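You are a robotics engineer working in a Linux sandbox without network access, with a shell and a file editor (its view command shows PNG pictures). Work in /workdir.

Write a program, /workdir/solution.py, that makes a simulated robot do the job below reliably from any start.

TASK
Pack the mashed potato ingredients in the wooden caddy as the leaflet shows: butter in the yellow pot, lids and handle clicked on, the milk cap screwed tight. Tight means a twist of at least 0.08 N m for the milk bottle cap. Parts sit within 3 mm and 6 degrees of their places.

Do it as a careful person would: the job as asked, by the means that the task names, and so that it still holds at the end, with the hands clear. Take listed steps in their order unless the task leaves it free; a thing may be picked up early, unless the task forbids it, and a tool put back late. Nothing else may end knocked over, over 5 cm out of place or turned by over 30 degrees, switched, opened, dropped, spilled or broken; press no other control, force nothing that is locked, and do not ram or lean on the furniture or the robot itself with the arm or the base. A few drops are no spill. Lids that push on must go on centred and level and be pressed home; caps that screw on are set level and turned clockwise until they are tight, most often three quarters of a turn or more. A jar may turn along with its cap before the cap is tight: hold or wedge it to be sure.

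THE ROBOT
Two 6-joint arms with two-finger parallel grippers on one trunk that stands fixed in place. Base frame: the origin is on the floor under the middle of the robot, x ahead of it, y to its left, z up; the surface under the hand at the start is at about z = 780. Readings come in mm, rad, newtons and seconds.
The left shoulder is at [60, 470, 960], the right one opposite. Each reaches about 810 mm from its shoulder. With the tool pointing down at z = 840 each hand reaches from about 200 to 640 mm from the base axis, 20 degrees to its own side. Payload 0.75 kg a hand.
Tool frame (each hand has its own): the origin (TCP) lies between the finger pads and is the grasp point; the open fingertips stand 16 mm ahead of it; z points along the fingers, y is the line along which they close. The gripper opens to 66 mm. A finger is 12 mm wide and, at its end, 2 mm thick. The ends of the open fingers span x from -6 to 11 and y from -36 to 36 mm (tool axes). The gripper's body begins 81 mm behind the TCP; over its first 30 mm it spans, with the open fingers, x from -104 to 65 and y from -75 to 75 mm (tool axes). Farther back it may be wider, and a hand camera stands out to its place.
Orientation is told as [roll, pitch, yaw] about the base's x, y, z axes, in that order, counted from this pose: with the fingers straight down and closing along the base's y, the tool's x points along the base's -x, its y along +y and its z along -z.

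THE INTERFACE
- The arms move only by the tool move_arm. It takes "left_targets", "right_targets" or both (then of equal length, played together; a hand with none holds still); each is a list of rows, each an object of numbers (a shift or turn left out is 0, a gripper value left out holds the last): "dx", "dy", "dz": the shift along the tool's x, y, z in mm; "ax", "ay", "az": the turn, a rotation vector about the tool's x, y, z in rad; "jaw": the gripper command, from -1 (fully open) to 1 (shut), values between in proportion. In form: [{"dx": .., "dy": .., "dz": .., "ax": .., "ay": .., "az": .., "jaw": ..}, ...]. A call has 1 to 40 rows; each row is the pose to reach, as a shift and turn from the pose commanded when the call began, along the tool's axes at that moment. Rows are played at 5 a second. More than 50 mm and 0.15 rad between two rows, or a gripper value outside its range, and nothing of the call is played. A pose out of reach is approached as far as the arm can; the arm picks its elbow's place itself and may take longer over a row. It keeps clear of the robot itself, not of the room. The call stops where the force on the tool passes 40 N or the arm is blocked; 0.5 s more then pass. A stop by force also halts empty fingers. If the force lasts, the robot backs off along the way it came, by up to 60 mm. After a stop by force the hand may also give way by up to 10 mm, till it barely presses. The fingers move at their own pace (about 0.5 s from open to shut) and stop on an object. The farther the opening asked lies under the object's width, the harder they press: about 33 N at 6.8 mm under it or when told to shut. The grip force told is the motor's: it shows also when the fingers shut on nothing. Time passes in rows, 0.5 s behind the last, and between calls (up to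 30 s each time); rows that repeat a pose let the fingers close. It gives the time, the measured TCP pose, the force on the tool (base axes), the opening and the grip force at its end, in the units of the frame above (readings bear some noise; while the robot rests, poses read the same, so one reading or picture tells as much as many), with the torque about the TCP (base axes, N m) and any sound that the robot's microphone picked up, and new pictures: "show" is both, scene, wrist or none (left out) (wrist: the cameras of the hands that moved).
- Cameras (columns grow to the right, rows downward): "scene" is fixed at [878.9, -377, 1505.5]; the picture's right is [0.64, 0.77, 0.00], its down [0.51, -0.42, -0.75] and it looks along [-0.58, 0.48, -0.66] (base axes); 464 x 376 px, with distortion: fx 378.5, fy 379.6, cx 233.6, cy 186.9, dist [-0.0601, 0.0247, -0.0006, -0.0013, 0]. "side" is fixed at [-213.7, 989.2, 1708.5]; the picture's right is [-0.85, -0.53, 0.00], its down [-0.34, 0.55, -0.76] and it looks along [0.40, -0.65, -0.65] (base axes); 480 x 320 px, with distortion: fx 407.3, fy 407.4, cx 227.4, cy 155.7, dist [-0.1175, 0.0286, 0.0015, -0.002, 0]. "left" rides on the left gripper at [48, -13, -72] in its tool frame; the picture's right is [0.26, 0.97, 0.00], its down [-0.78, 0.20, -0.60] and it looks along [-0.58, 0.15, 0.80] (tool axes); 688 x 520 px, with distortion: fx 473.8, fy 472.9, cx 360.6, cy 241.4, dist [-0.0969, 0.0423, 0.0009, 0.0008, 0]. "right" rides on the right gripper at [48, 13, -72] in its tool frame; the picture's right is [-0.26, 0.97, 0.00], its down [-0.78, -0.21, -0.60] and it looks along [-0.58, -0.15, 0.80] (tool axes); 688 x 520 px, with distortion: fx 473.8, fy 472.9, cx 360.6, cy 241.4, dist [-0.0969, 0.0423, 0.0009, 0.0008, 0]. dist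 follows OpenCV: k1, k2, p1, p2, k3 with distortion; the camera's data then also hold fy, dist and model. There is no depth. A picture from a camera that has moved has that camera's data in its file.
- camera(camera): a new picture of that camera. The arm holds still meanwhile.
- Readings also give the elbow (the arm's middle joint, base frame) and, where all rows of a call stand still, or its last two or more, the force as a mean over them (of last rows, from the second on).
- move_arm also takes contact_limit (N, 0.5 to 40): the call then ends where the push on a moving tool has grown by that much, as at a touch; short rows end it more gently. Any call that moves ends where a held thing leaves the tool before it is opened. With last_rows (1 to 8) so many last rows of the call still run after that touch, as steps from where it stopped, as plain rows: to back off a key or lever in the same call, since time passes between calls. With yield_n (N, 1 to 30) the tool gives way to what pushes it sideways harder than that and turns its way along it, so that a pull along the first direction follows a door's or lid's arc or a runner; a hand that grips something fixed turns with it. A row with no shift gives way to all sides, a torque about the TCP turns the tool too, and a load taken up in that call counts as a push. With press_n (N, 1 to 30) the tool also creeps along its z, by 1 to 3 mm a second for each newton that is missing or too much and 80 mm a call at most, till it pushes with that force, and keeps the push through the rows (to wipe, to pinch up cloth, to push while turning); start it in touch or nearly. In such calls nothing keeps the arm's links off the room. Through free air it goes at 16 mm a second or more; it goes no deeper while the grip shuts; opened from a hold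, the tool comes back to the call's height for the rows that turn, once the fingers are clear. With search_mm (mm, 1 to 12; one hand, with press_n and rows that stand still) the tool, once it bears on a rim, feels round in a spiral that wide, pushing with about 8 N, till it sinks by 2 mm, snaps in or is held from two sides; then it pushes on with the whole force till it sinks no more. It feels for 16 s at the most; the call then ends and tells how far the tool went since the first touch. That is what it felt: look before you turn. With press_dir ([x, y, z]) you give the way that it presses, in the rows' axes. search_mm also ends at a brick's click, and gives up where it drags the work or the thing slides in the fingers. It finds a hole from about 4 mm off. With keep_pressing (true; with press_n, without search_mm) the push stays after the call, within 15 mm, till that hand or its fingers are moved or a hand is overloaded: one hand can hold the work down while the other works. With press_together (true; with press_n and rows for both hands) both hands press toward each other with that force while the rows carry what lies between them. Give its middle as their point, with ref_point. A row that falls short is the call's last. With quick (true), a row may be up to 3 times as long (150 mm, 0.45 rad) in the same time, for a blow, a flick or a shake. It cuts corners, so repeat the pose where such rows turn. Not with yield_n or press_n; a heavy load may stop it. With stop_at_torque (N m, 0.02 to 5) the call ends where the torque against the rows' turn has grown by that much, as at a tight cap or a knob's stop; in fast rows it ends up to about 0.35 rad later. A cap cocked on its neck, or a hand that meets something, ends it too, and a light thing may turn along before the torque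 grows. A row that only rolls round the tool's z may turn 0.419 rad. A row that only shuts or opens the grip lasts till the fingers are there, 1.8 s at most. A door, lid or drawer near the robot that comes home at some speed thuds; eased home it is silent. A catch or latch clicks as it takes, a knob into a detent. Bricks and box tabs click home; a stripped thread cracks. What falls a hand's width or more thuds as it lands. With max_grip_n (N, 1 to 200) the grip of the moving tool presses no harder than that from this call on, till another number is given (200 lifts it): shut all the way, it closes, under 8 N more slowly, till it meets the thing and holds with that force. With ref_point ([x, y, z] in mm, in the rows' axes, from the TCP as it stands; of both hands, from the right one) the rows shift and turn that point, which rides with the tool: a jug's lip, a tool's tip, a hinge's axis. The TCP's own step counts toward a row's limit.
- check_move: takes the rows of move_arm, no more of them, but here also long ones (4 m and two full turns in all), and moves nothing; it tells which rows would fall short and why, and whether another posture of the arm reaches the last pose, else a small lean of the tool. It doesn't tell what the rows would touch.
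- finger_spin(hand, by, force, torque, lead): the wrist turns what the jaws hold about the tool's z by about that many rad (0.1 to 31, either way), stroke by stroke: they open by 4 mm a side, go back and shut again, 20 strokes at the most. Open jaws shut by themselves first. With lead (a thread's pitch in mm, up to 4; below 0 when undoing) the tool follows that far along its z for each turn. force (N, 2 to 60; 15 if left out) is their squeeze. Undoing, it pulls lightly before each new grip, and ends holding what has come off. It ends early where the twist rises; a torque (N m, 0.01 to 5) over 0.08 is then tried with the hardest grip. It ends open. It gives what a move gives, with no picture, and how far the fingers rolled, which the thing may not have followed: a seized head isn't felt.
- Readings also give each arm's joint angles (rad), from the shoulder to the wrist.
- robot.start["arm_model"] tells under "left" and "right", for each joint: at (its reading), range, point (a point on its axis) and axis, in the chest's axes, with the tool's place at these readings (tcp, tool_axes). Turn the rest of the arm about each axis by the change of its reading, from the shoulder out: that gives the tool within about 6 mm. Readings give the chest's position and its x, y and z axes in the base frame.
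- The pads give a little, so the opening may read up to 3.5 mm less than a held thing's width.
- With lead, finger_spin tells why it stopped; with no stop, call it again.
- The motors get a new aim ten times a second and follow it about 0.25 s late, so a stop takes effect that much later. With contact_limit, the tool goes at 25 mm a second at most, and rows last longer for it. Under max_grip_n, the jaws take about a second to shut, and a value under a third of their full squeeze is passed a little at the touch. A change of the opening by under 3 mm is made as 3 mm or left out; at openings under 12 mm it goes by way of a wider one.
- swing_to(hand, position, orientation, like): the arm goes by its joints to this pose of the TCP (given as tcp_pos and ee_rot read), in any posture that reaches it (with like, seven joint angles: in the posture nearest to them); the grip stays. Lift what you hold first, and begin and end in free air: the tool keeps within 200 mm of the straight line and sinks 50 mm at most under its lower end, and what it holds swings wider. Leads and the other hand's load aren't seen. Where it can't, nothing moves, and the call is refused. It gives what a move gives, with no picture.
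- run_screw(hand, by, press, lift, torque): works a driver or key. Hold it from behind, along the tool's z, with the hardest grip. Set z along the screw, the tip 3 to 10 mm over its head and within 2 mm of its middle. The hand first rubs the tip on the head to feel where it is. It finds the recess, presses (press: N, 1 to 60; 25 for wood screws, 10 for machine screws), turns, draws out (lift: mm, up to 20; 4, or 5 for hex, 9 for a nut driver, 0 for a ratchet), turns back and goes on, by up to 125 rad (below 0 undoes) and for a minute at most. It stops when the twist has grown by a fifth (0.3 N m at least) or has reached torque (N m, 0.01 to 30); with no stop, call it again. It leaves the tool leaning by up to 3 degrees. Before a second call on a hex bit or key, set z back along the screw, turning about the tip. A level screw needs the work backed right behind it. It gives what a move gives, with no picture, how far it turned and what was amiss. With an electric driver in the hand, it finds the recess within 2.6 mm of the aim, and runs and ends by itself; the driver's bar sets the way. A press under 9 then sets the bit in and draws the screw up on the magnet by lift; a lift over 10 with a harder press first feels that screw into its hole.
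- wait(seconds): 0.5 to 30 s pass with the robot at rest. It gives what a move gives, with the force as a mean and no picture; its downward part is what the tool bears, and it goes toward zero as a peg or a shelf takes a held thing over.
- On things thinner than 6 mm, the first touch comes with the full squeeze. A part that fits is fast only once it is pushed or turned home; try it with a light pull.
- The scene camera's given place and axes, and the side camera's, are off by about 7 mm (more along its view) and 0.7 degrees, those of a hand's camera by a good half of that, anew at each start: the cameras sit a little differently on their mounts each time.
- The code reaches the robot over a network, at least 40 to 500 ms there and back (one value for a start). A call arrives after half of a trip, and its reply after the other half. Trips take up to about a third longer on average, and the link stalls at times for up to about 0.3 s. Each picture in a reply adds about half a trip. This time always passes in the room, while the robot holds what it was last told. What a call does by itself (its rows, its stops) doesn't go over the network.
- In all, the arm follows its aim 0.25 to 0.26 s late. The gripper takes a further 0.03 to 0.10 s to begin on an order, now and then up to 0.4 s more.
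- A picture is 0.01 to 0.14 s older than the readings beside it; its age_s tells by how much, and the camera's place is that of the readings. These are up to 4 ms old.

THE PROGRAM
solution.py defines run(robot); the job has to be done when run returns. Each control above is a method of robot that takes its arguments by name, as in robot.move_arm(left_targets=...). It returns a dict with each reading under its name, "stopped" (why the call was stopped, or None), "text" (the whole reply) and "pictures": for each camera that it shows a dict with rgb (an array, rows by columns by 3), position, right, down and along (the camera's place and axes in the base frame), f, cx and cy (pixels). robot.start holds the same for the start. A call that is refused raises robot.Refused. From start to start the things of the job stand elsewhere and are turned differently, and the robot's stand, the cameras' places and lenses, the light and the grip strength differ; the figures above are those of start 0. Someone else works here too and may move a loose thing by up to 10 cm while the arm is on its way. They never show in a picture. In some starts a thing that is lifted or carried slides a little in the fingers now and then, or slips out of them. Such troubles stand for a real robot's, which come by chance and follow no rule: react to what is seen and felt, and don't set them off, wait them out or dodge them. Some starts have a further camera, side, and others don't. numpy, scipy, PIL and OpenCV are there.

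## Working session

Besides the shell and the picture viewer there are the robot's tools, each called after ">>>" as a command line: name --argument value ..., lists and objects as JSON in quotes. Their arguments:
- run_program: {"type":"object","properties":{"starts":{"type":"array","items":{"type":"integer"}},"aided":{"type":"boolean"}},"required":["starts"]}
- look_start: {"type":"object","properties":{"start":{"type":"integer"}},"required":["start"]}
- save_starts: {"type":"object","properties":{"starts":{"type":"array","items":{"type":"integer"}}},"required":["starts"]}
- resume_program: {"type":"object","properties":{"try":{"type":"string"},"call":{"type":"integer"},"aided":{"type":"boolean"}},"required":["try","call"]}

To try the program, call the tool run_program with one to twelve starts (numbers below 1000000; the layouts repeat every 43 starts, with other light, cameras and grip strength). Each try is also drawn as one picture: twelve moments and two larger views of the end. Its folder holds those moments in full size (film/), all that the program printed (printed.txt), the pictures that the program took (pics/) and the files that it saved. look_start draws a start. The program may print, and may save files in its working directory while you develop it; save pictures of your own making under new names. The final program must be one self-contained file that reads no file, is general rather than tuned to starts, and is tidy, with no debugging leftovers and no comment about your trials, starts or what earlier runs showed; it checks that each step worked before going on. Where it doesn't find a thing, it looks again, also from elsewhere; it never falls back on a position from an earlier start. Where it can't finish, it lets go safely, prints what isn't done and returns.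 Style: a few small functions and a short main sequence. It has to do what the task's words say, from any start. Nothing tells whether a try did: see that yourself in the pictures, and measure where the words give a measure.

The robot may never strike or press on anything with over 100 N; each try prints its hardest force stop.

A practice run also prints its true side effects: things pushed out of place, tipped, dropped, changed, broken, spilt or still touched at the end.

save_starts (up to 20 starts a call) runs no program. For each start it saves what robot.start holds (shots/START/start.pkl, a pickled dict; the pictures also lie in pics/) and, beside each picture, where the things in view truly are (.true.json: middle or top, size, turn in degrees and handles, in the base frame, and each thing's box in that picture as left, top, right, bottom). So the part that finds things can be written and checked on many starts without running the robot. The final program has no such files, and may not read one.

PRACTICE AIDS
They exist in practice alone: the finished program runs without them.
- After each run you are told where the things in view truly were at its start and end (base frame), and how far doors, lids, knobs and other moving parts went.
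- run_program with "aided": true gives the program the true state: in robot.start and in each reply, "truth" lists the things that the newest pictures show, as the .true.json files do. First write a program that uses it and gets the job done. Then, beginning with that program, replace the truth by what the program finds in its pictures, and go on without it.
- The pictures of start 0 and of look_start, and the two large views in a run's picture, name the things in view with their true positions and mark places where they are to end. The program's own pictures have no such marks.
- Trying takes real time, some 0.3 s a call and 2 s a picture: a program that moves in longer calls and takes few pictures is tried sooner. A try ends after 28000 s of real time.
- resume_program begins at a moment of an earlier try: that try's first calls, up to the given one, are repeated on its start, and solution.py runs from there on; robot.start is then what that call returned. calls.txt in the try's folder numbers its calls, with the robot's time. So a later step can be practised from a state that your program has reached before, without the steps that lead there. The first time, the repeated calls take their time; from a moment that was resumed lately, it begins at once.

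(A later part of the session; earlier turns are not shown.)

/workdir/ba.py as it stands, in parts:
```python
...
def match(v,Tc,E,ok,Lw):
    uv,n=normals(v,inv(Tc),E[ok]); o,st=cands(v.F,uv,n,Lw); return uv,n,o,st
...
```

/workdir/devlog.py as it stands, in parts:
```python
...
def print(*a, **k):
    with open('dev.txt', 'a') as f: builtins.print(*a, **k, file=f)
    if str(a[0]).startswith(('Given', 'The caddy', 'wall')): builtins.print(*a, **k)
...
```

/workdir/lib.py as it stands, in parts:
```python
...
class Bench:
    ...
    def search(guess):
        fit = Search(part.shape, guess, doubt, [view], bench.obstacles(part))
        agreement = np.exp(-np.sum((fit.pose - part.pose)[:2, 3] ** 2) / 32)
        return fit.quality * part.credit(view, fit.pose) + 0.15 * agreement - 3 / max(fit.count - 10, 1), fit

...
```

```bash
cd /workdir && cat src/j_fit.py src/k_pack.py; cat build.sh t_c.py t_d.py devlog.py
```

```text
# ---------------------------------------------------------------- fitting parts

SHARES = np.linspace(0, 1, 36)[1:, None]
SWAY = (0.4 + 0.6 * SHARES) * np.sin(7 * np.pi * SHARES)
SPIRAL = SHARES * np.c_[np.cos(8 * np.pi * SHARES), np.sin(8 * np.pi * SHARES)]


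def askew(part, along, first_across, first_height, second_across, second_height):
    """A long part's pose in its goal's frame, from a shift along it and the places of its two ends."""
    ends = np.array([[along, first_across, first_height], [along, second_across, second_height]])
    _, yaw, pitch = (ends[0] - ends[1]) / (2 * part.half)
    return pose(ends.mean(0), turn([0, -pitch, yaw]))


def divider_move(part, first_end, second_end):
    """Start, end and wander of a divider's next rub, by its ends' heights: the crossing, each end in turn, then down."""
    now = (0, 0, first_end, 0, second_end)
    if not part.slots[0] and first_end + second_end > 68:
        return (0, 0, 41, 0, 41), (0, 0, 29, 0, 29), SWAY * (2, 5, 0, 5, 0)
    if first_end > 21:
        return np.minimum(now, (-2.5, 0, 27, 0, 32)), (2.5, 0, 17, 0, 28), SWAY * (0, 7, 0, 0, 0)
    if second_end > 21:
        return (2.5, 0, 18, 0, min(second_end + 2, 29)), (4, 0, 16, 0, 13), SWAY * (0, 2, 0, 8, 0)
    return now, (0, 0, -5, 0, -5), SWAY * (0, 2, 0, 2, 0)


def handle_move(part, first_end, second_end):
    """The same for the handle: one leg after the other, then down."""
    now = (0, 0, first_end, 0, second_end)
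    if first_end > 19:
        return (-1, 0, 26, 0, 34), (-1, 0, 14, 0, 27), 4 * SPIRAL @ np.eye(2, 5)
    if second_end > 19:
        return now, (0, 0, 12, 0, 11), SWAY * (0, 0, 0, 8, 0)
    return now, (0, 0, 0, 0, 0), SWAY * (0, 1, 0, 1, 0)


def observe(bench, eye, part, headings):
    """Views of a long part above its place, taken by the free hand's camera along these headings."""
    sights = apply(part.goal, corners(np.linspace(-part.half, part.half, 6), [0], np.linspace(28, part.height + 25, 4)))
    for heading in headings:
        aim(bench, eye, sights.mean(0) - 25 * Z, 230 + part.height, heading, 0.8, sights)
        yield look(eye)


def ends_of(arm, part):
    """The goal of a held long part and its ends' misses; the first end is the lower one, or the one nearer the arm."""
    tip = lambda T: apply(T, part.half * X)
    held = min(spins(arm.tool @ arm.grasp, np.pi), key=lambda T: 30 * tip(T)[2] + np.linalg.norm(tip(T) - arm.base[:3, 3]))
    arm.grasp = inverse(arm.tool) @ held
    goal = max(spins(part.goal, np.pi), key=lambda T: T[:3, 0] @ held[:3, 0])
    ends = corners((part.half, -part.half), [0], [16])
    return goal, apply(inverse(goal) @ held, ends) - ends


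def put_back(bench, arm):
    """Draws the caddy back, by the part that sits in it, to where it stood at first."""
    drift = levelled(bench.caddy.pose, 0)
    if strides(np.eye(4), drift, 7, 0.05) > 1:
        arm.reach(inverse(drift) @ arm.tool, 2)
        move_caddy(bench, np.eye(4))
        watch(bench, arm, [look(arm.other)])


def slot_in(bench, arm, part, move, slack):
    """Works a long part into its place, while the other hand watches its ends; lifts it where it sticks."""
    upward, lowest, stuck, headings = arm.grasp[:3, 2], np.inf, 0, np.array([0.3, 1.3])
    for attempt in range(24):
        headings = headings[::-1]
        if not watch(bench, arm, list(observe(bench, arm.other, part, headings))):
            headings = np.array([0.3, 1.3]) + 0.5 * np.cos(2 * attempt)
            continue
        goal, ends = ends_of(arm, part)
        heights, astray = ends[:, 2], ((np.abs(ends[:, :2]).max(1) > 6) & (ends[:, 2] < 18)).any()
        stuck, lowest = (stuck + 1) * (heights.sum() > lowest - 3), min(lowest, heights.sum())
        print('   ends', np.round(ends[0], 1), np.round(ends[1], 1))  # dev
        if heights.max() < slack + 1.5 * stuck and not astray:
            return put_back(bench, arm)
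        if angle_between(upward, arm.grasp[:3, 2]) > 0.3:
            break
        if stuck > 2 or astray:
            arm.reach(shifted(arm.tool, (part.depth + 6 - heights.min()) * Z), 3)
            lowest = np.inf
        else:
            rub(arm, lambda *numbers: goal @ askew(part, *numbers), *move(part, *heights))
    raise Trouble(f"the {part.name} does not go in")


def fit_divider(bench, arm, part):
    slot_in(bench, arm, part, divider_move, 3)


def fingertip_pose(arm, point):
    """A pose near the tool's with both fingertips on a point at one height; the flank of a finger would get caught."""
    poses = [pose(point, T[:3, :3]) @ pose(-TIP) for T in spins(arm.tool, np.pi / 24)]
    return min(poses, key=lambda T: 10 * max(abs(T[2, 1]), 0.1) + strides(arm.tool, T, np.inf, 1) - 50 * min(arm.room(arm.angles(T)), 0))


def push_home(bench, arm, part):
    """Presses the held part till it snaps: in the grip, then, harder than the grip can hold, with the fingertips."""
    if arm.press([force for force in (8, 14, 19, 23, 27, 31) if force * np.sqrt(1 - arm.tool[2, 1] ** 2) < 20]):
        return
    release(arm)
    if isinstance(part, Round) and track(bench, view := look(arm)):
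        spot(bench, part, view)
    tips = fingertip_pose(arm, [*apply(part.pose, part.height * Z)[:2], part.goal[2, 3] + part.height + 2])
    above = shifted(tips, 18 * Z)
    travel(bench, arm, arm.angles(above))
    arm.trim(above, 1.5)
    arm.set_jaws(5)
    with suppress(Trouble):
        arm.reach(tips, 2)
        arm.press((20, 26, 31, 36, 42))
    arm.reach(shifted(tips, 25 * Z))
    arm.set_jaws(OPEN)
    if "snap" not in arm.heard:
        raise Trouble(f"the {part.name} does not snap home")


def fit_handle(bench, arm, part):
    slot_in(bench, arm, part, handle_move, 7)
    park(bench, arm.other)
    push_home(bench, arm, part)


def fit_lid(bench, arm, part):
    goal = sight(bench, arm)
    bring(arm, goal, 11, 0.8)
    bring(arm, goal, 0, step=2.5)
    push_home(bench, arm, part)


def fit_pot(bench, arm, part):
    bring(arm, sight(bench, arm), part.depth + 8, 2.5)


def fit_butter(bench, arm, part):
    goal = sight(bench, arm)
    fingers = apply(inverse(arm.grasp), finger_shape(part.width + part.opening).dots(2))
    lowest = part.seat.height - part.place[2, 3] - fingers[np.hypot(*fingers[:, :2].T) > 18.5, 2].min()
    bring(arm, goal, part.depth + 8, 1)
    bring(arm, goal, min(lowest, 25), 1.5, 2.5)


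def settle(bench, arm, rest):
    """Rubs the held part into its ring or over its neck, till it rests at that height above its goal."""
    for radius in (1.5, 3, 2, 4, 3):
        goal = shifted(sight(bench, arm), rest * Z)
        bring(arm, goal, 14, 1)
        rub(arm, lambda *by: shifted(goal, by), (0, 0, 11), (0, 0, 3), radius * SPIRAL @ np.eye(2, 3))
        bring(arm, goal, -1)
        if (arm.tool @ arm.grasp - goal)[2, 3] < 5:
            return goal
        bring(arm, goal, 22)
    raise Trouble(f"the {arm.held.name} does not settle")


def fit_shaker(bench, arm, part):
    bring(arm, sight(bench, arm), part.depth + 8)
    bring(arm, facing(arm, part.goal), 17)
    settle(bench, arm, 0)


def sweep(bench, arm, place):
    """The postures before and after a place, clockwise, through which the hand can turn what it holds there."""
    bodies = bench.obstacles(arm.held.seat) + arm.other.bodies
    free = lambda q: arm.room(q) > -0.03 and clearance(arm.dots(q), bodies) > 5
    posture = lambda spin: arm.angles(place @ pose(axes=turn(spin * Z)) @ inverse(arm.grasp))
    back, on = (list(takewhile(free, map(posture, side * np.arange(0.05, 1.3, 0.1)))) for side in (1, -1))
    return back[::-1], on


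def fit_cap(bench, arm, part):
    """Turns the cap on in strokes, with the bottle pressed down and wedged in a corner, till the twist stays high."""
    if not part.seated(arm.tool @ arm.grasp):
        goal = settle(bench, arm, 3)
        arm.bear([arm.joints] + sweep(bench, arm, goal)[1], -6 * Z)
    corner = facing(arm, part.seat.goal @ shifted(part.place, (-10, 10, 1)))
    bring(arm, corner, 1)
    stroke, turns, tight = sum(sweep(bench, arm, corner), []), 0, 0
    while tight < 2:
        if turns > 4 or len(stroke) < 5:
            raise Trouble("the cap does not get tight")
        arm.set_jaws(part.width + 10)
        arm.play([q for q in stroke[::-1] if q[5] < arm.joints[5]] + stroke[:1])
        arm.trim(arm.true(stroke[0]), 1.5)
        arm.set_jaws(0)
        if not fills(arm, part):
            raise Trouble("the cap has come off")
        twist = arm.bear(stroke, (-2.5, 2.5, -13 if turns < 2.2 else -18))
        turns, tight = turns + 0.1 * len(stroke) / (2 * np.pi), (tight + 1) * (twist > 0.125)
        print('    stroke', len(stroke), 'turns %.2f twist %.2f' % (turns, twist), arm.gap, arm.heard)  # dev


FITS = {"divider": fit_divider, "pot": fit_pot, "cube": fit_butter, "lid": fit_lid, "bottle": fit_pot, "cap": fit_cap,
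        "shaker": fit_shaker, "top": fit_lid, "handle": fit_handle}


# ---------------------------------------------------------------- packing

TOLERANCES = {"pot": 4, "lid": 2, "bottle": 4, "cap": 2}


def home_of(part):
    """Where a part belongs once all that is under it stands in its place."""
    return home_of(part.seat) @ part.place if part.seat else part.pose


def leave(arm, part):
    """Lets go of a part; a loose one is first stood, with what it is fastened to, in the middle of its cell."""
    if part.kind in TOLERANCES:
        bring(arm, facing(arm, home_of(part)), 1.5, 0.8)
    release(arm)


def deliver(bench, part):
    """Carries a part to its place, or to a station on the way."""
    if part.pose is None:
        find_again(bench, part)
    carry, direct = plan(bench, part)
    print(part.name, carry.arm.hand, direct, 'cost %.2f' % carry.cost, carry.grip is not None and 'tilt %.0f' % np.degrees(np.arccos(-carry.grip[2, 2])), 't%.0f' % carry.arm.reply['time'], 'call', bench.robot.n + bench.robot.n0)  # dev
    arm = take(bench, part, carry)
    if not (direct and part.kind == "cap" and part.seated(part.pose)):
        lift_to(bench, arm, carry.end)
    if not direct:
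        return set_down(arm, carry.end)
    FITS[part.kind](bench, arm, part)
    part.packed = True
    if arm.held:
        leave(arm, part)
    part.pose = levelled(part.pose, part.goal[2, 3]) if isinstance(part, Round) else part.goal


def close_views(bench, part):
    """Views of a packed part: from a hand that is near it already, then from several sides."""
    top = apply(part.pose, circle(part.width / 2, part.height, 8)[:, :3])
    for arm in bench.arms:
        if np.linalg.norm((arm.tool - part.pose)[:3, 3]) < 100:
            yield look(arm)
    for side, heading in product((part.side, -part.side), (0.8, 0)):
        arm = bench.arms[side < 0]
        park(bench, arm.other)
        aim(bench, arm, top.mean(0), 210, heading, 1.2, top, bench.things(part, part.seat))
        yield look(arm)


def buttered(view, pot):
    """Whether butter shows in the pot's mouth."""
    points = apply(pot.pose, corners(range(-10, 11, 4), range(-10, 11, 4), [41]))
    points = points[view.sees(points, [(POT_WALL, pot.pose)])]
    return view.sample(view.likeness("shaded butter"), apply(inverse(view.pose), points)).sum() > 2 + 0.2 * len(points)


def offset(bench, part):
    """How far a packed part is seen to stand from its place; the butter only has to be in its pot."""
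    for view in filter(partial(track, bench), close_views(bench, part)):
        if part.kind == "cube":
            print('    buttered', buttered(view, part.seat)); truth(bench, part); truth(bench, part.seat)  # dev
            if spot(bench, part.seat, view) and buttered(view, part.seat):
                return 0
        elif spot(bench, part, view):
            if part.seat is not bench.caddy:
                part.seat.pose = part.pose @ inverse(part.place)
            print('    off', part.name, fmt((part.pose - home_of(part))[:3, 3])); truth(bench, part)  # dev
            return np.linalg.norm((part.pose - home_of(part))[:2, 3])
    part.lose(part.pose)
    raise Trouble(f"the {part.name} is not seen in its place")


def let_go(bench, arm):
    """Frees a hand after a mishap: what it still holds is left at its place, or else stood on the board."""
    part, grip, here = arm.held, inverse(arm.grasp), arm.tool @ arm.grasp
    if not fills(arm, part):
        arm.held, part.pose, part.packed = None, part.goal, True
        if part.kind != "cube" or np.linalg.norm((here - part.goal)[:2, 3]) > 30:
            part.lose(here)
        return
    if part.seated(here):
        return release(arm)
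    ends = [part.pose] if part.kind == "handle" else stations(bench, part, here, here)
    for end in (T for station in ends for T in spins(station, part.spin_steps[1])):
        if reaches(arm, [end], grip, part.depth + 15) and crowding(arm, part, end, grip, part.width + 14, bench.obstacles()) < 1:
            lift_to(bench, arm, end)
            return set_down(arm, end)
    raise Trouble(f"there is no place to put the {part.name} down")


def free_hands(bench):
    for arm in bench.arms:
        if arm.held:
            let_go(bench, arm)


def recover(bench, arm):
    """Frees the hands after a mishap and sees where the caddy stands."""
    with suppress(Trouble):
        free_hands(bench)
        track(bench, *survey(bench, arm, [(bench.caddy.pose[:2, 3] * [1, arm.side], 340, 0.7)]))


def pack(bench, part, allowance=0.0):
    """Works on a part till it is seen to sit in its place, and clears up after each mishap."""
    for attempt in range(12):
        tolerance = TOLERANCES.get(part.kind, 8) + allowance + 0.1 * attempt
        try:
            free_hands(bench)
            if not part.packed:
                deliver(bench, part)
            elif not isinstance(part, Round) or offset(bench, part) < tolerance:
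                return
            else:
                leave(take(bench, part, best_stance(bench, part, part.pose, part.pose)), part)
        except Trouble as trouble:
            print("Trying again:", trouble)
            recover(bench, bench.arms[part.side < 0])
    raise Trouble(f"the {part.name} does not come to sit in its place")


def get_ready(bench):
    for arm in bench.arms:
        arm.follow(arm.arc(arm.joints, arm.home))
    for arm in bench.arms:
        find_caddy(bench, arm)
        find_parts(bench, arm)
        park(bench, arm)
    for arm in bench.arms[::-1]:
        survey(bench, arm, CLOSE_UPS)


def finish(bench):
    with suppress(Trouble):
        free_hands(bench)
    for arm in bench.arms:
        with suppress(Trouble):
            park(bench, arm)


def run(robot):
    bench = Bench(robot)
    *contents, handle = bench.parts
    closures = [part for part in contents if part.kind in ("lid", "cap", "top")]
    try:
        get_ready(bench)
        for part in contents + closures + [handle]:
            pack(bench, part)
        for part in closures:
            pack(bench, part, 0.8)
        print("The caddy is packed.")
    except Trouble as trouble:
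        print(f"Given up: {trouble}. Not packed:", ", ".join(part.name for part in bench.parts if not part.packed) or "nothing")
    finish(bench)
#!/bin/bash
cd /workdir
if [ -n "$1" ]; then cat src/*.py devlog.py "$@" > solution.py; else cat src/*.py > solution.py; fi
cat src/*.py > lib.py
python3 -m py_compile solution.py && wc -l solution.py


WALL = 5400
real_run, real_pack = run, pack


def run(robot):
    global pack, Bench
    robot = dev_start(robot); bench = Bench(robot); Bench = lambda robot: bench
    def pack(bench, part, *a):
        if not part.packed: save(robot, bench, part.name)
        real_pack(bench, part, *a)
    try:
        real_run(robot)
    finally:
        dev_end(robot, bench)


CK = '037_start3', 72, 1
GROW = (0.35 + 0.65 * SHARES) * SWAY


def v1(part, near, far, roll=0.08):
    middle = (near + far) / 2
    if not part.slots[0] and middle > 35:
        return (0, 0, 41, 0, 41), (0, 0, 28, 0, 29), SWAY * (1.2, 2.5, 0, 2.5, 0), 0
    if near > 21:
        return (-1, 0, 25, 0, 30), (1, 0, 12, 0, 26), GROW * (0, 7, 0, 0, 0), roll
    if far > 21:
        return (1.5, 0, min(near, 16), 0, min(far, 26)), (1.5, 0, 12, 0, 9), GROW * (0, 0, 0, 9, 0), roll * 0.7
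    return (0, 0, near, 0, far), (0, 0, -6, 0, -6), SWAY * (0, 2, 0, 2, 0), 0


def v2(part, near, far, roll=0.06):
    middle = (near + far) / 2
    if not part.slots[0] and middle > 35:
        return (0, 0, 41, 0, 41), (0, 0, 26, 0, 27), SWAY * (1.2, 2.5, 0, 2.5, 0), 0
    if near > 21 or far > 21:
        C = (0.35 + 0.65 * SHARES) * np.cos(7 * np.pi * SHARES)
        return (0, 0, min(near, 26), 0, min(far, 28)), (0, 0, 7, 0, 7), GROW * (0, 6, 0, 6, 0) + C * (2, 2, 0, -2, 0), roll
    return (0, 0, near, 0, far), (0, 0, -6, 0, -6), SWAY * (0, 2, 0, 2, 0), 0


VARIANTS = {'v1': v1, 'v1flat': partial(v1, roll=0), 'v2': v2}


def trial(bench, arm, part, move):
    out = []
    for attempt in range(9):
        if not watch(bench, arm, arm.other):
            observe(bench, arm.other, part, 0.6 * np.cos(2 * attempt)); out.append('?')
            continue
        goal = min(spins(part.goal, np.pi), key=lambda T: T[:3, 0] @ (T - arm.base)[:3, 3])
        now = inverse(goal) @ arm.tool @ arm.grasp
        flip = pose(axes=turn(np.pi * (now[0, 0] < 0) * Z))
        ends = apply(now @ flip, np.outer([part.half, -part.half], X))
        out.append('(%.0f|%.0f,%.0f|%.0f,%.0f)' % (ends[0, 0] - part.half, *ends[0, 1:], *ends[1, 1:]))
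        if ends[:, 2].max() < 5:
            break
        start, end, wander, roll = move(part, *ends[:, 2])
        rub(arm, lambda *numbers: goal @ askew(part, *numbers) @ pose(axes=turn(roll * X)) @ flip, start, end, wander)
    return out, goal @ flip


def run(robot):
    robot = dev_start(robot); bench = restore(robot, *CK[:2]); part = bench.parts[CK[2]]
    try:
        carry, direct = plan(bench, part)
        arm = take(bench, part, carry); lift_to(bench, arm, carry.end); observe(bench, arm.other, part, 0)
        g0 = None
        for k in range(12):
            name = list(VARIANTS)[k % len(VARIANTS)]
            c0 = bench.caddy.pose
            out, goal = trial(bench, arm, part, VARIANTS[name])
            g0 = arm.grasp if g0 is None else g0
            print('RES', name, len(out) - 1, ' '.join(out), 'drift', fmt((to_twist(inverse(c0) @ bench.caddy.pose) * DEG)[[0, 1, 5]]), 'pivot', fmt((to_twist(inverse(g0) @ arm.grasp) * DEG)[[0, 2, 4]]))
            drift = levelled(bench.caddy.pose, 0)
            if strides(np.eye(4), drift, 8, 0.06) > 1:
                arm.reach(inverse(drift) @ arm.tool, 2); move_caddy(bench, np.eye(4)); watch(bench, arm, arm.other)
                goal = inverse(drift) @ goal; goal = bench.caddy.pose @ goal
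            bring(arm, goal, 50)
    finally:
        dev_end(robot, bench)
import pickle, time, resource, numpy as np
import builtins
def print(*a, **k):
    with open('dev.txt', 'a') as f: builtins.print(*a, **k, file=f)
    if str(a[0]).startswith(('Given', 'The caddy', 'wall')): builtins.print(*a, **k)
class Logged:
    def __init__(s,robot):
        s._r=robot; s.Refused=robot.Refused; s.start=robot.start; s._f=open('log.pkl','wb'); s._put("start",{},robot.start); s.n=0; s.n0=0; s.waited=0; s.t0=time.time(); s.limit=globals().get("WALL",3600); s.start0=robot.start
    def _put(s,name,kw,o):
        d={k:v for k,v in o.items() if k!='pictures'}
        d['pictures']={c:{**{k:v for k,v in p.items() if k!='rgb'},'sig':p['rgb'][::40,::40].copy()} for c,p in o.get('pictures',{}).items()}
        pickle.dump((name,kw,d),s._f); s._f.flush()
    def note(s,**kw):
        pickle.dump(('note',kw,{}),s._f); s._f.flush()
    def __getattr__(s,name):
        f=getattr(s._r,name)
        def call(**kw):
            t=time.time(); o=f(**kw); o['wall']=time.time()-t; s.waited+=o['wall']; s.n+=1; s._put(name,kw,o)
            if time.time()-s.t0>s.limit: raise KeyboardInterrupt('wall limit')
            return o
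        return call


class Light:
    def __init__(s, v):
        for k in ('pose', 'mount', 'gap', 'quality', 'items'):
            if hasattr(v, k): setattr(s, k, getattr(v, k))


def dev_start(robot):
    np.set_printoptions(suppress=True, precision=2, linewidth=200)
    robot = Logged(robot); snap = Arm.snap; robot.views = []
    def keep(arm):
        if robot.views:
            for k, (w, d) in enumerate(robot.views[:-3]):
                if isinstance(w, View): robot.views[k] = (Light(w), d)
        v = snap(arm); robot.views.append((v, dict(hand=arm.hand, q=arm.joints, call=robot.n, tag=getattr(robot, 'tag', None) if 'tag' in robot.__dict__ else None, tool=arm.tool, held=arm.held and arm.held.name, grasp=arm.grasp))); return v
    Arm.snap = keep
    return robot


def dev_end(robot, bench):
    print('wall %.0f waited %.0f cpu %.0f MB %.0f calls %d' % (time.time() - robot.t0, robot.waited, time.process_time(), resource.getrusage(0).ru_maxrss / 1e3, robot.n))
    out = [dict(d, pose=v.pose, mount=v.mount, gap=v.gap, quality=getattr(v, "quality", None), items=getattr(v, "items", [])) for v, d in robot.views]
    pickle.dump((out, [(a.base, a.errors, a.mount, a.sightings) for a in bench.arms]), open('views.pkl', 'wb'))


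def save(robot, bench, label):
    P = bench.parts
    bench.extra = bench.caddy.pose, [p.packed for p in P], 0
    state = dict(start={k: v for k, v in robot.start0.items()}, parts=[p.pose for p in P], extra=getattr(bench, 'extra', None),
                 arms=[{k: (P.index(v) if k == 'held' and v else v) for k, v in vars(a).items() if k not in ('robot', 'reply', 'other', 'view')} for a in bench.arms])
    pickle.dump(state, open('ck_%s_%d.pkl' % (label.replace(' ', '_'), robot.n + robot.n0), 'wb'))


def restore(robot, run, call):
    import glob
    state = pickle.load(open(glob.glob('/workdir/runs/%s*/ck_*_%d.pkl' % (run, call))[0], 'rb'))
    now, robot.start = robot.start, state['start']
    robot.start0, robot.n0 = state['start'], call
    bench = Bench(robot)
    for p, T in zip(bench.parts, state['parts']): p.pose = T
    for a, d in zip(bench.arms, state['arms']):
        d.pop('play', 0); d.pop('heard', 0); vars(a).update(d); a.held = None if d['held'] is None else bench.parts[d['held']]
        if a.hand + '_tcp_pos' in now: a.read(now)
    if state['extra']:
        bench.caddy.pose, packed, _ = state['extra']
        for p, k in zip(bench.parts, packed): p.packed = k
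    if abs(np.linalg.svd(bench.caddy.pose[:3, :3])[1] - 1).max() > 1e-9:
        bench.caddy.pose = levelled(bench.caddy.pose, 0)
        for p in bench.parts:
            if p.packed: p.pose = p.goal
    for a in bench.arms: a.view.mount = a.mount
    return bench


def truth_of(reply, origin):
    return {t['name']: (np.array(t['centre']) - origin, t['tilt'], t['yaw']) for t in reply.get('truth', [])}


def state(arm, goal, label=''):
    r = arm.reply; h = arm.hand
    print('   %-8s' % label, np.round(to_twist(inverse(goal) @ arm.tool @ arm.grasp) * [1, 1, 1, 57, 57, 57], 1), 'F', np.round(r[h + '_force']), 'gap %.1f' % arm.gap, ' '.join(l for l in r['text'].split('\n') if not l.startswith(('left', 'right', 'time', 'chest', 'truth')))[:200])


def log_moves(robot):
    play = Arm.play; robot.moves = []
    def logged(arm, path, *a, **k):
        start, lag = arm.joints, arm.lag
        ok = play(arm, path, *a, **k)
        robot.moves.append((arm.hand, start, lag, np.array(path), arm.joints, k, arm.held and arm.held.name, arm.reply['time']))
        pickle.dump(robot.moves, open('moves.pkl', 'wb'))
        return ok
    Arm.play = logged


def true_of(arm, name, origin):
    return [(np.array(t['centre']) - origin, t['tilt'], t['yaw']) for t in arm.reply.get('truth', []) if t['name'] == name]


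DEG = np.array([1, 1, 1, 57.3, 57.3, 57.3])


def fmt(v):
    return '[' + ' '.join('%.1f' % x for x in v) + ']'


def note(view, label, part, fit, guess=None):
    guess = part.pose if guess is None else guess
    if label: print('    %s %s q%.2f n%d' % (label, part.name, fit.quality, fit.count), fmt(to_twist(inverse(pose(guess[:3, 3])) @ fit.pose @ inverse(pose(axes=guess[:3, :3]))) * DEG))
    view.items = getattr(view, 'items', []) + [(part.name, fit.pose)]


def extra(arm):
    r = arm.reply
    return ' | '.join(l for l in r['text'].split('\n') if not l.startswith(('left_', 'right_', 'left joints', 'right joints', 'time', 'chest', 'truth')))[:250]


def tell(label, twist, arm):
    print('   ', label, fmt(np.array(twist) * DEG), 'F', fmt(arm.reply[arm.hand + '_force']), 'gap %.1f' % arm.gap, extra(arm))


def at(label, arm, goal):
    T = arm.tool @ arm.grasp
    tell(label, to_twist(inverse(pose(goal[:3, 3])) @ T @ inverse(pose(axes=levelled(T, 0)[:3, :3]))), arm)


TRUE_NAMES = {'yellow pot': 'butter pot', 'green pot': 'celery leaves pot', 'blue pot': 'cream cheese pot', 'purple pot': 'garlic pot', 'butter': 'butter cube', 'milk bottle': 'small milk bottle', 'milk cap': 'milk bottle cap', 'salt': 'salt shaker', 'pepper': 'pepper shaker'}


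def truth(bench, part):
    T = bench.arms[0].reply.get('truth', [])
    L = [t for t in T if t['name'] == 'long divider']
    name = TRUE_NAMES.get(part.name, part.name.replace(' lid', ' pot lid'))
    for t in T:
        if t['name'] == name and L:
            a = np.radians((L[0]['yaw'] + 180) % 180 - 90)
            c = turn(-a * Z) @ (np.array(t['centre']) - L[0]['centre'])
            print('    TRUE', part.name, fmt([c[0], c[1], t['foot_top_z'][0] - 792, t['foot_top_z'][1] - 792]), 'tilt', t['tilt'])


def yaws(arm):
    r = arm.call([{}], show='scene')
    T = {t['name']: t for t in r.get('truth', [])}
    print('     ', *['%s %s z%s yaw %s tilt %s;' % (n[-6:], T[n]['centre'][:2], T[n]['foot_top_z'][0] - 792, T[n]['yaw'], T[n]['tilt']) for n in ('small milk bottle', 'milk bottle cap') if n in T])
```

```bash
cd /workdir && ./seg.sh 043 29 'purple lid left' 60; cat seg.sh s2.py cl.py; df -h /workdir | tail -1; du -sh runs
```

```text
purple lid left True cost 0.17 tilt 0 t1130 call 407
    spot purple lid q0.83 n74 [0.0 0.6 0.4 0.0 -0.2 -0.0]
    grip [-2.2 3.1 -4.9 -0.2 -0.8 0.2] F [4.6 -0.1 8.6] gap 55.4 
    track caddy q0.76 n336 [-0.3 0.3 -0.2 -0.2 -0.3 -0.1]
    held purple lid q0.45 n67 [0.8 0.1 1.2 0.3 -0.3 -0.1]
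    held purple lid q0.95 n66 [3.1 0.9 -0.3 -0.7 -1.9 -0.2]
    spot purple pot q0.61 n68 [-8.7 10.2 0.0 0.1 0.0 0.0]
    at 11 [-0.5 0.4 10.1 -0.0 0.0 0.0] F [1.3 -1.6 -0.4] gap 55.4 
    at 0 [2.7 -0.8 8.7 -0.5 -0.5 -0.0] F [-1.5 1.9 6.4] gap 55.4 
    press 8 
    press 14 
    press 19 
    track caddy q0.73 n416 [0.0 -0.2 0.2 0.0 0.1 0.0]
    spot purple lid q0.64 n71 [-0.3 -0.0 2.9 -0.0 -0.0 0.0]
    press 20 
    press 26 
Trying again: the purple lid does not snap home
    track caddy q0.73 n716 [0.0 -0.0 0.1 0.2 -0.0 0.0]
purple lid left True cost 0.21 tilt 0 t1221 call 452
    spot purple lid q0.53 n68 [-0.7 -5.6 -0.3 -0.0 -0.0 -0.0]
    grip [-1.1 -1.2 -8.6 0.7 -0.5 0.0] F [-1.3 -0.6 10.5] gap 55.1 stops so far: 1, the hardest at 40 N
Trying again: the left hand was stopped: stopped in row 3 (left hand): the held thing left the tool; the commanded pose is now the measured one
    track caddy q0.38 n719 [-0.6 0.3 0.2 0.1 0.1 3.0]
    track caddy q0.39 n748 [0.1 -10.5 0.5 -0.0 0.1 2.9]
    track caddy q0.64 n693 [1.1 -23.1 -0.1 0.1 0.2 3.0]
    seek purple lid 0.40 [-44.7 46.2 56.7 0.3]
    seek purple lid 0.37 [-39.3 66.8 56.7 0.3]
    seek purple lid 0.33 [-46.5 56.5 55.9 0.1]
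Trying again: the purple lid is not to be seen
    track caddy q0.69 n718 [0.6 -0.8 -0.4 -0.1 -0.1 0.0]
    seek purple lid 0.39 [-44.1 46.1 56.2 0.4]
    seek purple lid 0.37 [-39.4 67.2 55.6 0.2]
    seek purple lid 0.33 [-61.9 111.4 -0.2 0.4]
Trying again: the purple lid is not to be seen
    track caddy q0.70 n710 [-0.1 0.2 0.2 0.0 0.0 -0.1]
    seek purple lid 0.39 [-43.9 46.3 56.3 0.2]
    seek purple lid 0.38 [-39.8 67.1 56.3 0.1]
    seek purple lid 0.32 [-62.1 111.5 -0.2 0.2]
Trying again: the purple lid is not to be seen
    track caddy q0.70 n711 [0.0 -0.1 0.0 -0.1 -0.0 0.0]
    seek purple lid 0.40 [-39.9 48.1 54.9 0.4]
    seek purple lid 0.37 [-43.4 42.6 54.9 0.1]
    seek purple lid 0.34 [-61.2 111.7 -0.3 0.4]
Trying again: the purple lid is not to be seen
    track caddy q0.69 n711 [-0.1 0.0 0.0 0.1 0.0 -0.0]
    seek purple lid 0.40 [-43.7 46.0 55.6 0.4]
    seek purple lid 0.37 [-43.6 43.0 55.5 0.0]
    seek purple lid 0.34 [-61.3 105.5 5.3 0.2]
Trying again: the purple lid is not to be seen
    track caddy q0.69 n707 [0.1 0.0 -0.3 -0.0 -0.0 0.0]
    seek purple lid 0.40 [-44.7 46.0 56.5 0.4]
    seek purple lid 0.37 [-44.8 42.5 54.9 0.4]
    seek purple lid 0.34 [-62.4 111.0 -0.1 0.3]
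Trying again: the purple lid is not to be seen
    track caddy q0.69 n714 [0.1 0.0 0.0 0.0 -0.0 0.0]
    seek purple lid 0.41 [-44.3 45.8 56.0 0.3]
    seek purple lid 0.38 [-43.4 44.6 55.3 0.1]
    seek purple lid 0.34 [-62.3 111.0 0.2 0.2]
Trying again: the purple lid is not to be seen
    track caddy q0.69 n710 [-0.1 0.2 -0.0 0.0 -0.0 -0.0]
#!/bin/bash
# seg.sh RUN start 'regex' [lines]: the log from the first line matching regex
f=runs/$1_start$2/dev.txt; [ -f $f ] || f=runs/$1_start$2/printed.txt
awk -v p="$3" '$0~p{f=1} f' $f | head -${4:-20} | cut -c1-${5:-170}
"""s2.py RUN call [call..]: overlays for the views taken at (or just after) these calls; or RUN name:label"""
from dv import *
import sys
d=rundir(sys.argv[1]); out,_=pickle.load(open(d+'/views.pkl','rb')); L=loadlog.load(d); K={p.name:p for p in kit()}
def view(o):
    p=L[o['call']][2]['pictures'][o['hand']]; p['rgb']=loadlog.rgb(p); v=View(p,o['mount'],o['gap']); v.pose=o['pose']; return v
sel=[]
for a in sys.argv[2:]:
    if a.lstrip('-').isdigit(): sel.append(out[int(a)] if int(a)<0 else [o for o in out if o['call']>=int(a)][0])
    else: sel+=[o for o in out if any(n==a for n,T in o['items'])]
ims=[]; sc=2 if len(sel)==1 else 1
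for o in sel[:9]:
    items=[(K[n].shape,T,(255,0,255) if n!='caddy' else (0,255,0)) for n,T in o['items']]
    ims.append(draw(view(o),items,sc,r=9 if sc==2 else 12)[::-1,::-1].copy())
mont(ims,'v/a.png',min(len(ims),2 if len(ims)<5 else 3),1 if len(ims)<5 else .67,[o['call'] for o in sel])
print(len(sel))
from dv import *
import sys
L=loadlog.load(rundir(sys.argv[1]),False)
for k in range(int(sys.argv[2]),int(sys.argv[3])):
    n,kw,o=L[k]; h='right' if 'right_targets' in kw else 'left'; rows=kw[h+'_targets']
    print(k,h[0],len(rows),kw.get('show') or '',kw.get('max_grip_n') or '',o[h+'_tcp_pos'],np.round(o[h+'_force']),o[h+'_finger_gap'],o[h+'_finger_force'],o.get('heard') or '',(o['stopped'] or '')[:60])
/dev/vda        252G  7.4G   74G  10% /
5.8G	runs
```

```bash
cd /workdir && python3 cl.py 043_start29 407 445; python3 s2.py 043_start29 410 417 434 455
```

```text
407 l 1 wrist  [407.4, 29.8, 888.0] [ 0. -0.  1.] 65.5 0.1  
408 l 3   [407.4, 29.8, 887.8] [ 1. -0.  0.] 65.5 0.1  
409 l 17   [473.3, 250.3, 829.9] [-1.  1. -1.] 65.5 0.0  
410 l 1 wrist  [473.5, 250.3, 830.0] [-1. -0. -1.] 65.5 0.1  
411 l 7   [491.3, 243.7, 818.3] [-0.  0. -1.] 65.5 0.0  
412 l 4   [490.0, 245.5, 819.8] [ 2. -1. -0.] 65.5 0.1  
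413 l 4   [489.0, 244.4, 819.8] [-3.  2. -1.] 65.5 0.0  
414 l 4   [489.4, 244.2, 818.8] [ 1. -1. -0.] 65.5 0.1  
415 l 8   [490.1, 244.2, 807.2] [-3. -0.  8.] 65.5 0.2  
416 l 4   [490.1, 244.2, 807.2] [-2.  1.  8.] 65.5 0.4  
417 l 4   [490.3, 244.0, 807.5] [-3.  2.  0.] 65.5 0.1  
418 l 4   [491.5, 243.1, 807.2] [-2.  1.  8.] 65.5 0.0  
419 l 4   [491.4, 243.1, 807.3] [ 0. -1. 11.] 65.5 0.2  
420 l 4   [491.3, 243.3, 807.4] [ 5. -3. 13.] 65.5 0.1  
421 l 3  200 [492.5, 246.9, 807.3] [ 5. -0.  9.] 55.4 33.1  
422 l 9   [488.0, 248.8, 817.0] [ 3. -1.  1.] 55.4 33.3  
423 l 23   [333.3, 27.5, 877.3] [-0.  0. -1.] 55.4 33.2  
424 l 11   [310.6, 27.8, 877.3] [ 1. -2. -1.] 55.4 33.4  
425 l 1 wrist  [310.6, 27.8, 877.4] [ 0. -1.  0.] 55.4 33.0  
426 l 11   [334.2, 28.4, 878.5] [-0.  1. -0.] 55.4 32.7  
427 l 7   [322.6, 35.9, 870.6] [ 2. -1. -0.] 55.4 33.0  
428 l 4   [323.0, 36.2, 868.8] [ 1. -2. -0.] 55.4 32.3  
429 l 8   [325.9, 35.2, 867.4] [-2.  2.  6.] 55.4 32.8  
430 l 7   [326.6, 36.8, 861.5] [ 0. -0. 14.] 55.4 32.9  
431 l 2   [326.1, 36.3, 861.2] [ 2. -4.  1.] 55.4 33.3  
432 l 7   [326.6, 36.6, 860.7] [-0. -2. 22.] 55.4 33.5  
433 l 2   [326.1, 36.1, 860.7] [0. 1. 1.] 55.4 33.0  
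434 l 7   [326.6, 36.6, 860.6] [-3.  4. 27.] 55.4 33.9  
435 l 2   [326.1, 36.1, 860.5] [ 1. -2.  4.] 55.4 33.1  
436 l 3   [325.2, 37.2, 857.6] [ 1. -4.  0.] 63.4 0.0  
437 l 9   [325.4, 37.7, 877.0] [-2. -0.  0.] 63.4 0.1  
438 l 3   [325.5, 37.6, 877.3] [-1.  0. -2.] 65.9 0.0  
439 l 1 wrist  [325.6, 37.5, 877.4] [-0.  1. -1.] 65.9 0.1  
440 l 11   [326.6, 40.2, 883.0] [-2.  3. -1.] 65.9 0.1  
441 l 3   [326.8, 40.0, 883.3] [-1.  2. -0.] 5.4 0.0  
442 l 13   [328.7, 36.3, 878.0] [-1.  2.  8.] 5.4 0.2  
443 l 7   [329.2, 36.5, 878.0] [-3.  5. 27.] 5.4 0.1  
444 l 2   [328.8, 35.9, 878.1] [ 1. -5.  7.] 5.4 0.1  
4
```

View /workdir/v/a.png

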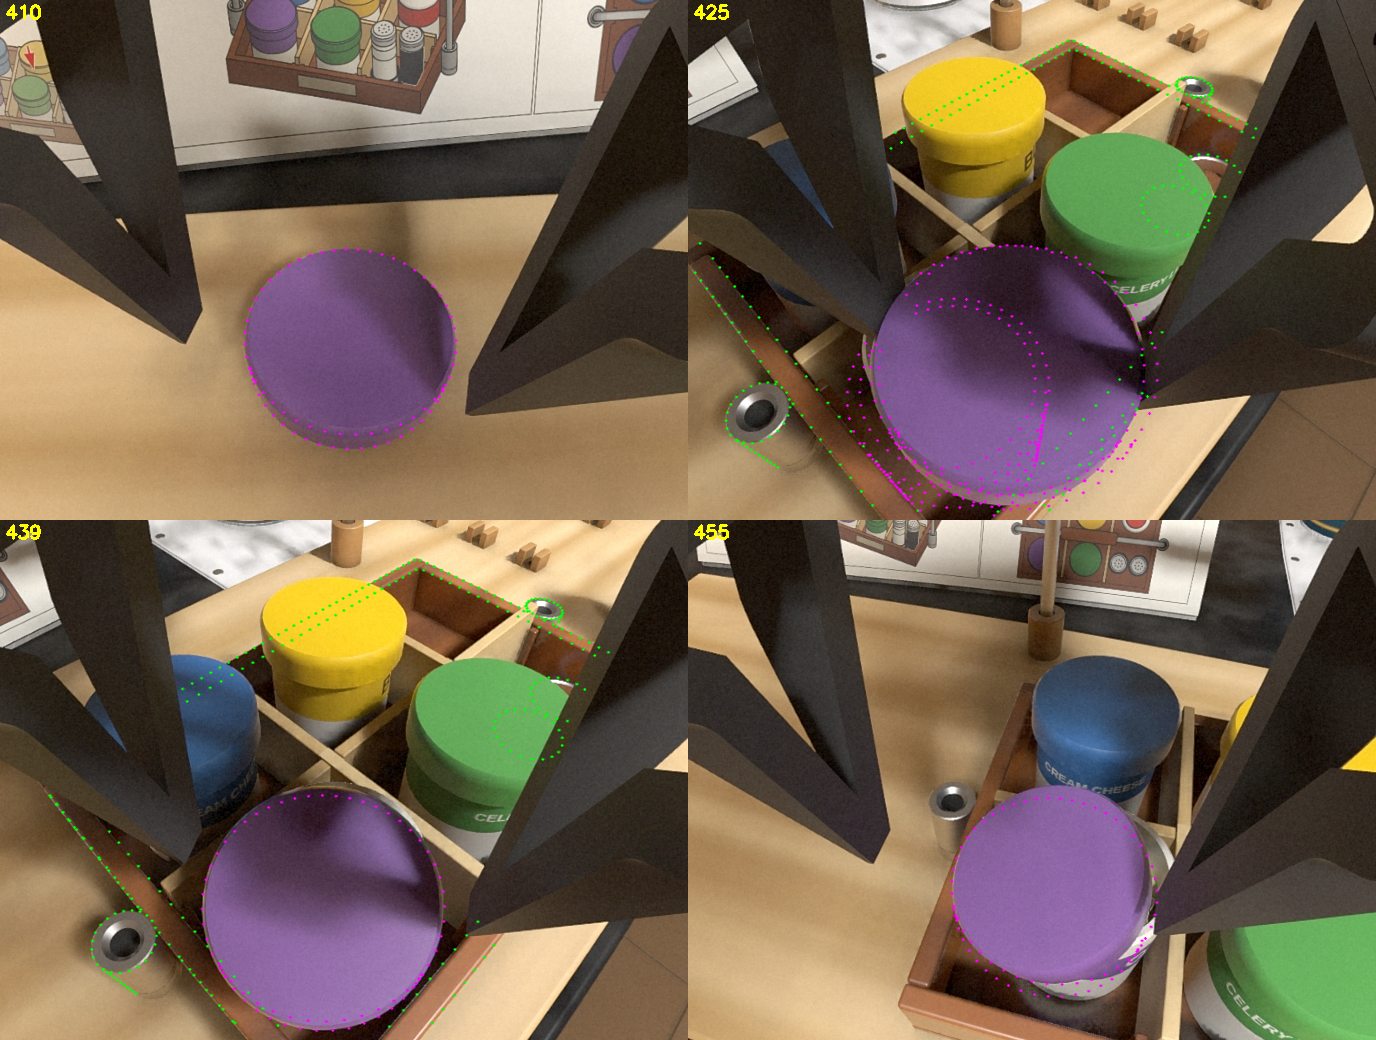

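```bash
cd /workdir && cat > st.py <<'EOF'
import glob,re,sys,numpy as np
rows=[]
for f in sorted(glob.glob('runs/04[1-9]_*/dev.txt')+glob.glob('runs/05*/dev.txt')):
    cur=None
    for l in open(f):
        m=re.match(r'(\w[\w ]+) (left|right) (True|False) cost (\S+) tilt (\S+)',l)
        if m: cur=dict(run=f.split('/')[1],part=m[1],direct=m[3],tilt=m[5],lines=[]); rows.append(cur)
        elif cur: cur['lines'].append(l.strip())
def vec(l): return np.array(re.search(r'\[([^\]]*)\]',l)[1].split(),float)
if __name__=='__main__':
  for kind in (' lid',' top'):
    out=[]
    for r in rows:
        if r['part'].endswith(kind) and r['direct']=='True':
            L=r['lines']; g=[l for l in L if l.startswith('grip')]; a=[l for l in L if l.startswith('at 0')]
            sp=[l for l in L if l.startswith('spot') and not l.startswith('spot '+r['part'])]
            pr=[l for l in L if l.startswith('press')]
            if a and sp:
                q,n=re.search(r'q(\S+) n(\d+)',sp[0]).groups()
                out.append((r['run'],r['part'],vec(g[0])[2],float(q),int(n),np.hypot(*vec(sp[0])[:2]),vec(a[0])[2],len(pr)))
    A=np.array([o[2:] for o in out]); print(kind,len(A))
    for k,n in enumerate('gripz q n off at0z presses'.split()): print('  ',n,np.percentile(A[:,k],[0,2,10,50,90,98,100]).round(2))
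    for o in out:
        if o[6]>6 or o[5]>3 or o[3]<0.6 or o[7]>3: print('     ',o[0],o[1],np.round(o[2:],2))
  Z={}
  for r in rows:
    for l in r['lines']:
        if l.startswith('grip'): Z.setdefault(r['part'].split()[-1],[]).append(vec(l)[2])
  for k,v in Z.items(): print(k,len(v),np.percentile(v,[0,2,10,50,90,98,100]).round(1))
EOF
python3 st.py
```

```text
 lid 104
   gripz [-4.9  -4.48 -1.87 -0.5   0.7   1.39  1.7 ]
   q [0.61 0.69 0.76 0.83 0.9  0.92 0.94]
   n [ 24.    33.36  51.    68.5   80.    96.94 116.  ]
   off [ 0.    0.    0.14  0.32  0.73  1.83 13.41]
   at0z [0.3  0.8  1.1  1.8  3.17 6.02 8.7 ]
   presses [1.   1.   1.   2.   3.   3.94 5.  ]
      041_start22 yellow lid [-1.5   0.79 77.    0.1   6.1   2.  ]
      041_start56 green lid [ 0.2   0.76 39.    0.73  8.3   2.  ]
      043_start10 green lid [-0.5  0.9 56.   0.2  1.3  4. ]
      043_start29 purple lid [-4.9   0.61 68.   13.41  8.7   5.  ]
      043_start68 green lid [-0.7   0.85 78.    0.51  1.    4.  ]
 top 48
   gripz [-6.3  -5.45 -2.   -0.85  0.29  0.91  1.1 ]
   q [0.68 0.69 0.72 0.8  0.86 0.89 0.9 ]
   n [ 53.   53.   60.   69.5 101.  102.  102. ]
   off [0.   0.09 0.1  0.44 1.42 1.57 1.62]
   at0z [-0.5   0.16  0.3   1.4   2.73  4.34  5.  ]
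   presses [1. 1. 1. 2. 4. 5. 5.]
      041_start1 pepper top [-2.    0.83 77.    0.45  1.    4.  ]
      041_start15 salt top [-0.4   0.74 79.    0.22  1.2   5.  ]
      041_start27 pepper top [-0.8  0.8 60.   0.8  3.2  4. ]
      041_start4 salt top [ -0.4    0.77 101.     1.     0.5    4.  ]
      041_start46 pepper top [ 0.1   0.88 64.    0.32  1.5   4.  ]
      041_start56 pepper top [-0.7   0.86 68.    0.3   1.4   5.  ]
      042_start5 salt top [ -1.3    0.76 102.     0.45   0.9    5.  ]
      042_start7 pepper top [ 0.9   0.83 67.    0.14  1.6   4.  ]
      042_start8 salt top [-0.6   0.69 53.    1.62  2.8   4.  ]
      042_start8 pepper top [-1.2   0.84 74.    0.2   1.8   4.  ]
      042_start95 salt top [-0.9   0.7  60.    0.22  0.3   4.  ]
      043_start19 pepper top [-1.1   0.81 75.    0.51  0.7   4.  ]
      043_start26 pepper top [-0.9   0.83 71.    0.36  1.1   4.  ]
      043_start68 salt top [-5.4   0.74 60.    0.3   2.7   4.  ]
divider 106 [-4.8 -2.  -1.4 -0.3  0.7  1.7  1.8]
pot 114 [-2.  -1.9 -1.4 -0.2  0.8  1.6  1.9]
butter 34 [-17.9  -8.8  -1.6  -0.4   0.7   1.3   1.5]
lid 117 [-10.5  -4.8  -1.9  -0.5   0.7   1.3   1.7]
bottle 25 [-1.8 -1.7 -1.2 -0.3  0.1  1.2  1.4]
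cap 33 [-4.  -3.6 -1.9 -0.5  0.5  0.6  0.7]
salt 26 [-2.2 -2.  -1.8 -0.4  0.6  1.5  1.6]
pepper 24 [-1.8 -1.7 -1.5 -0.6  0.4  0.6  0.7]
top 68 [-6.3 -5.4 -2.  -0.8  0.5  1.1  1.1]
handle 24 [-2.  -1.8 -1.5 -0.4  1.   1.3  1.3]
```

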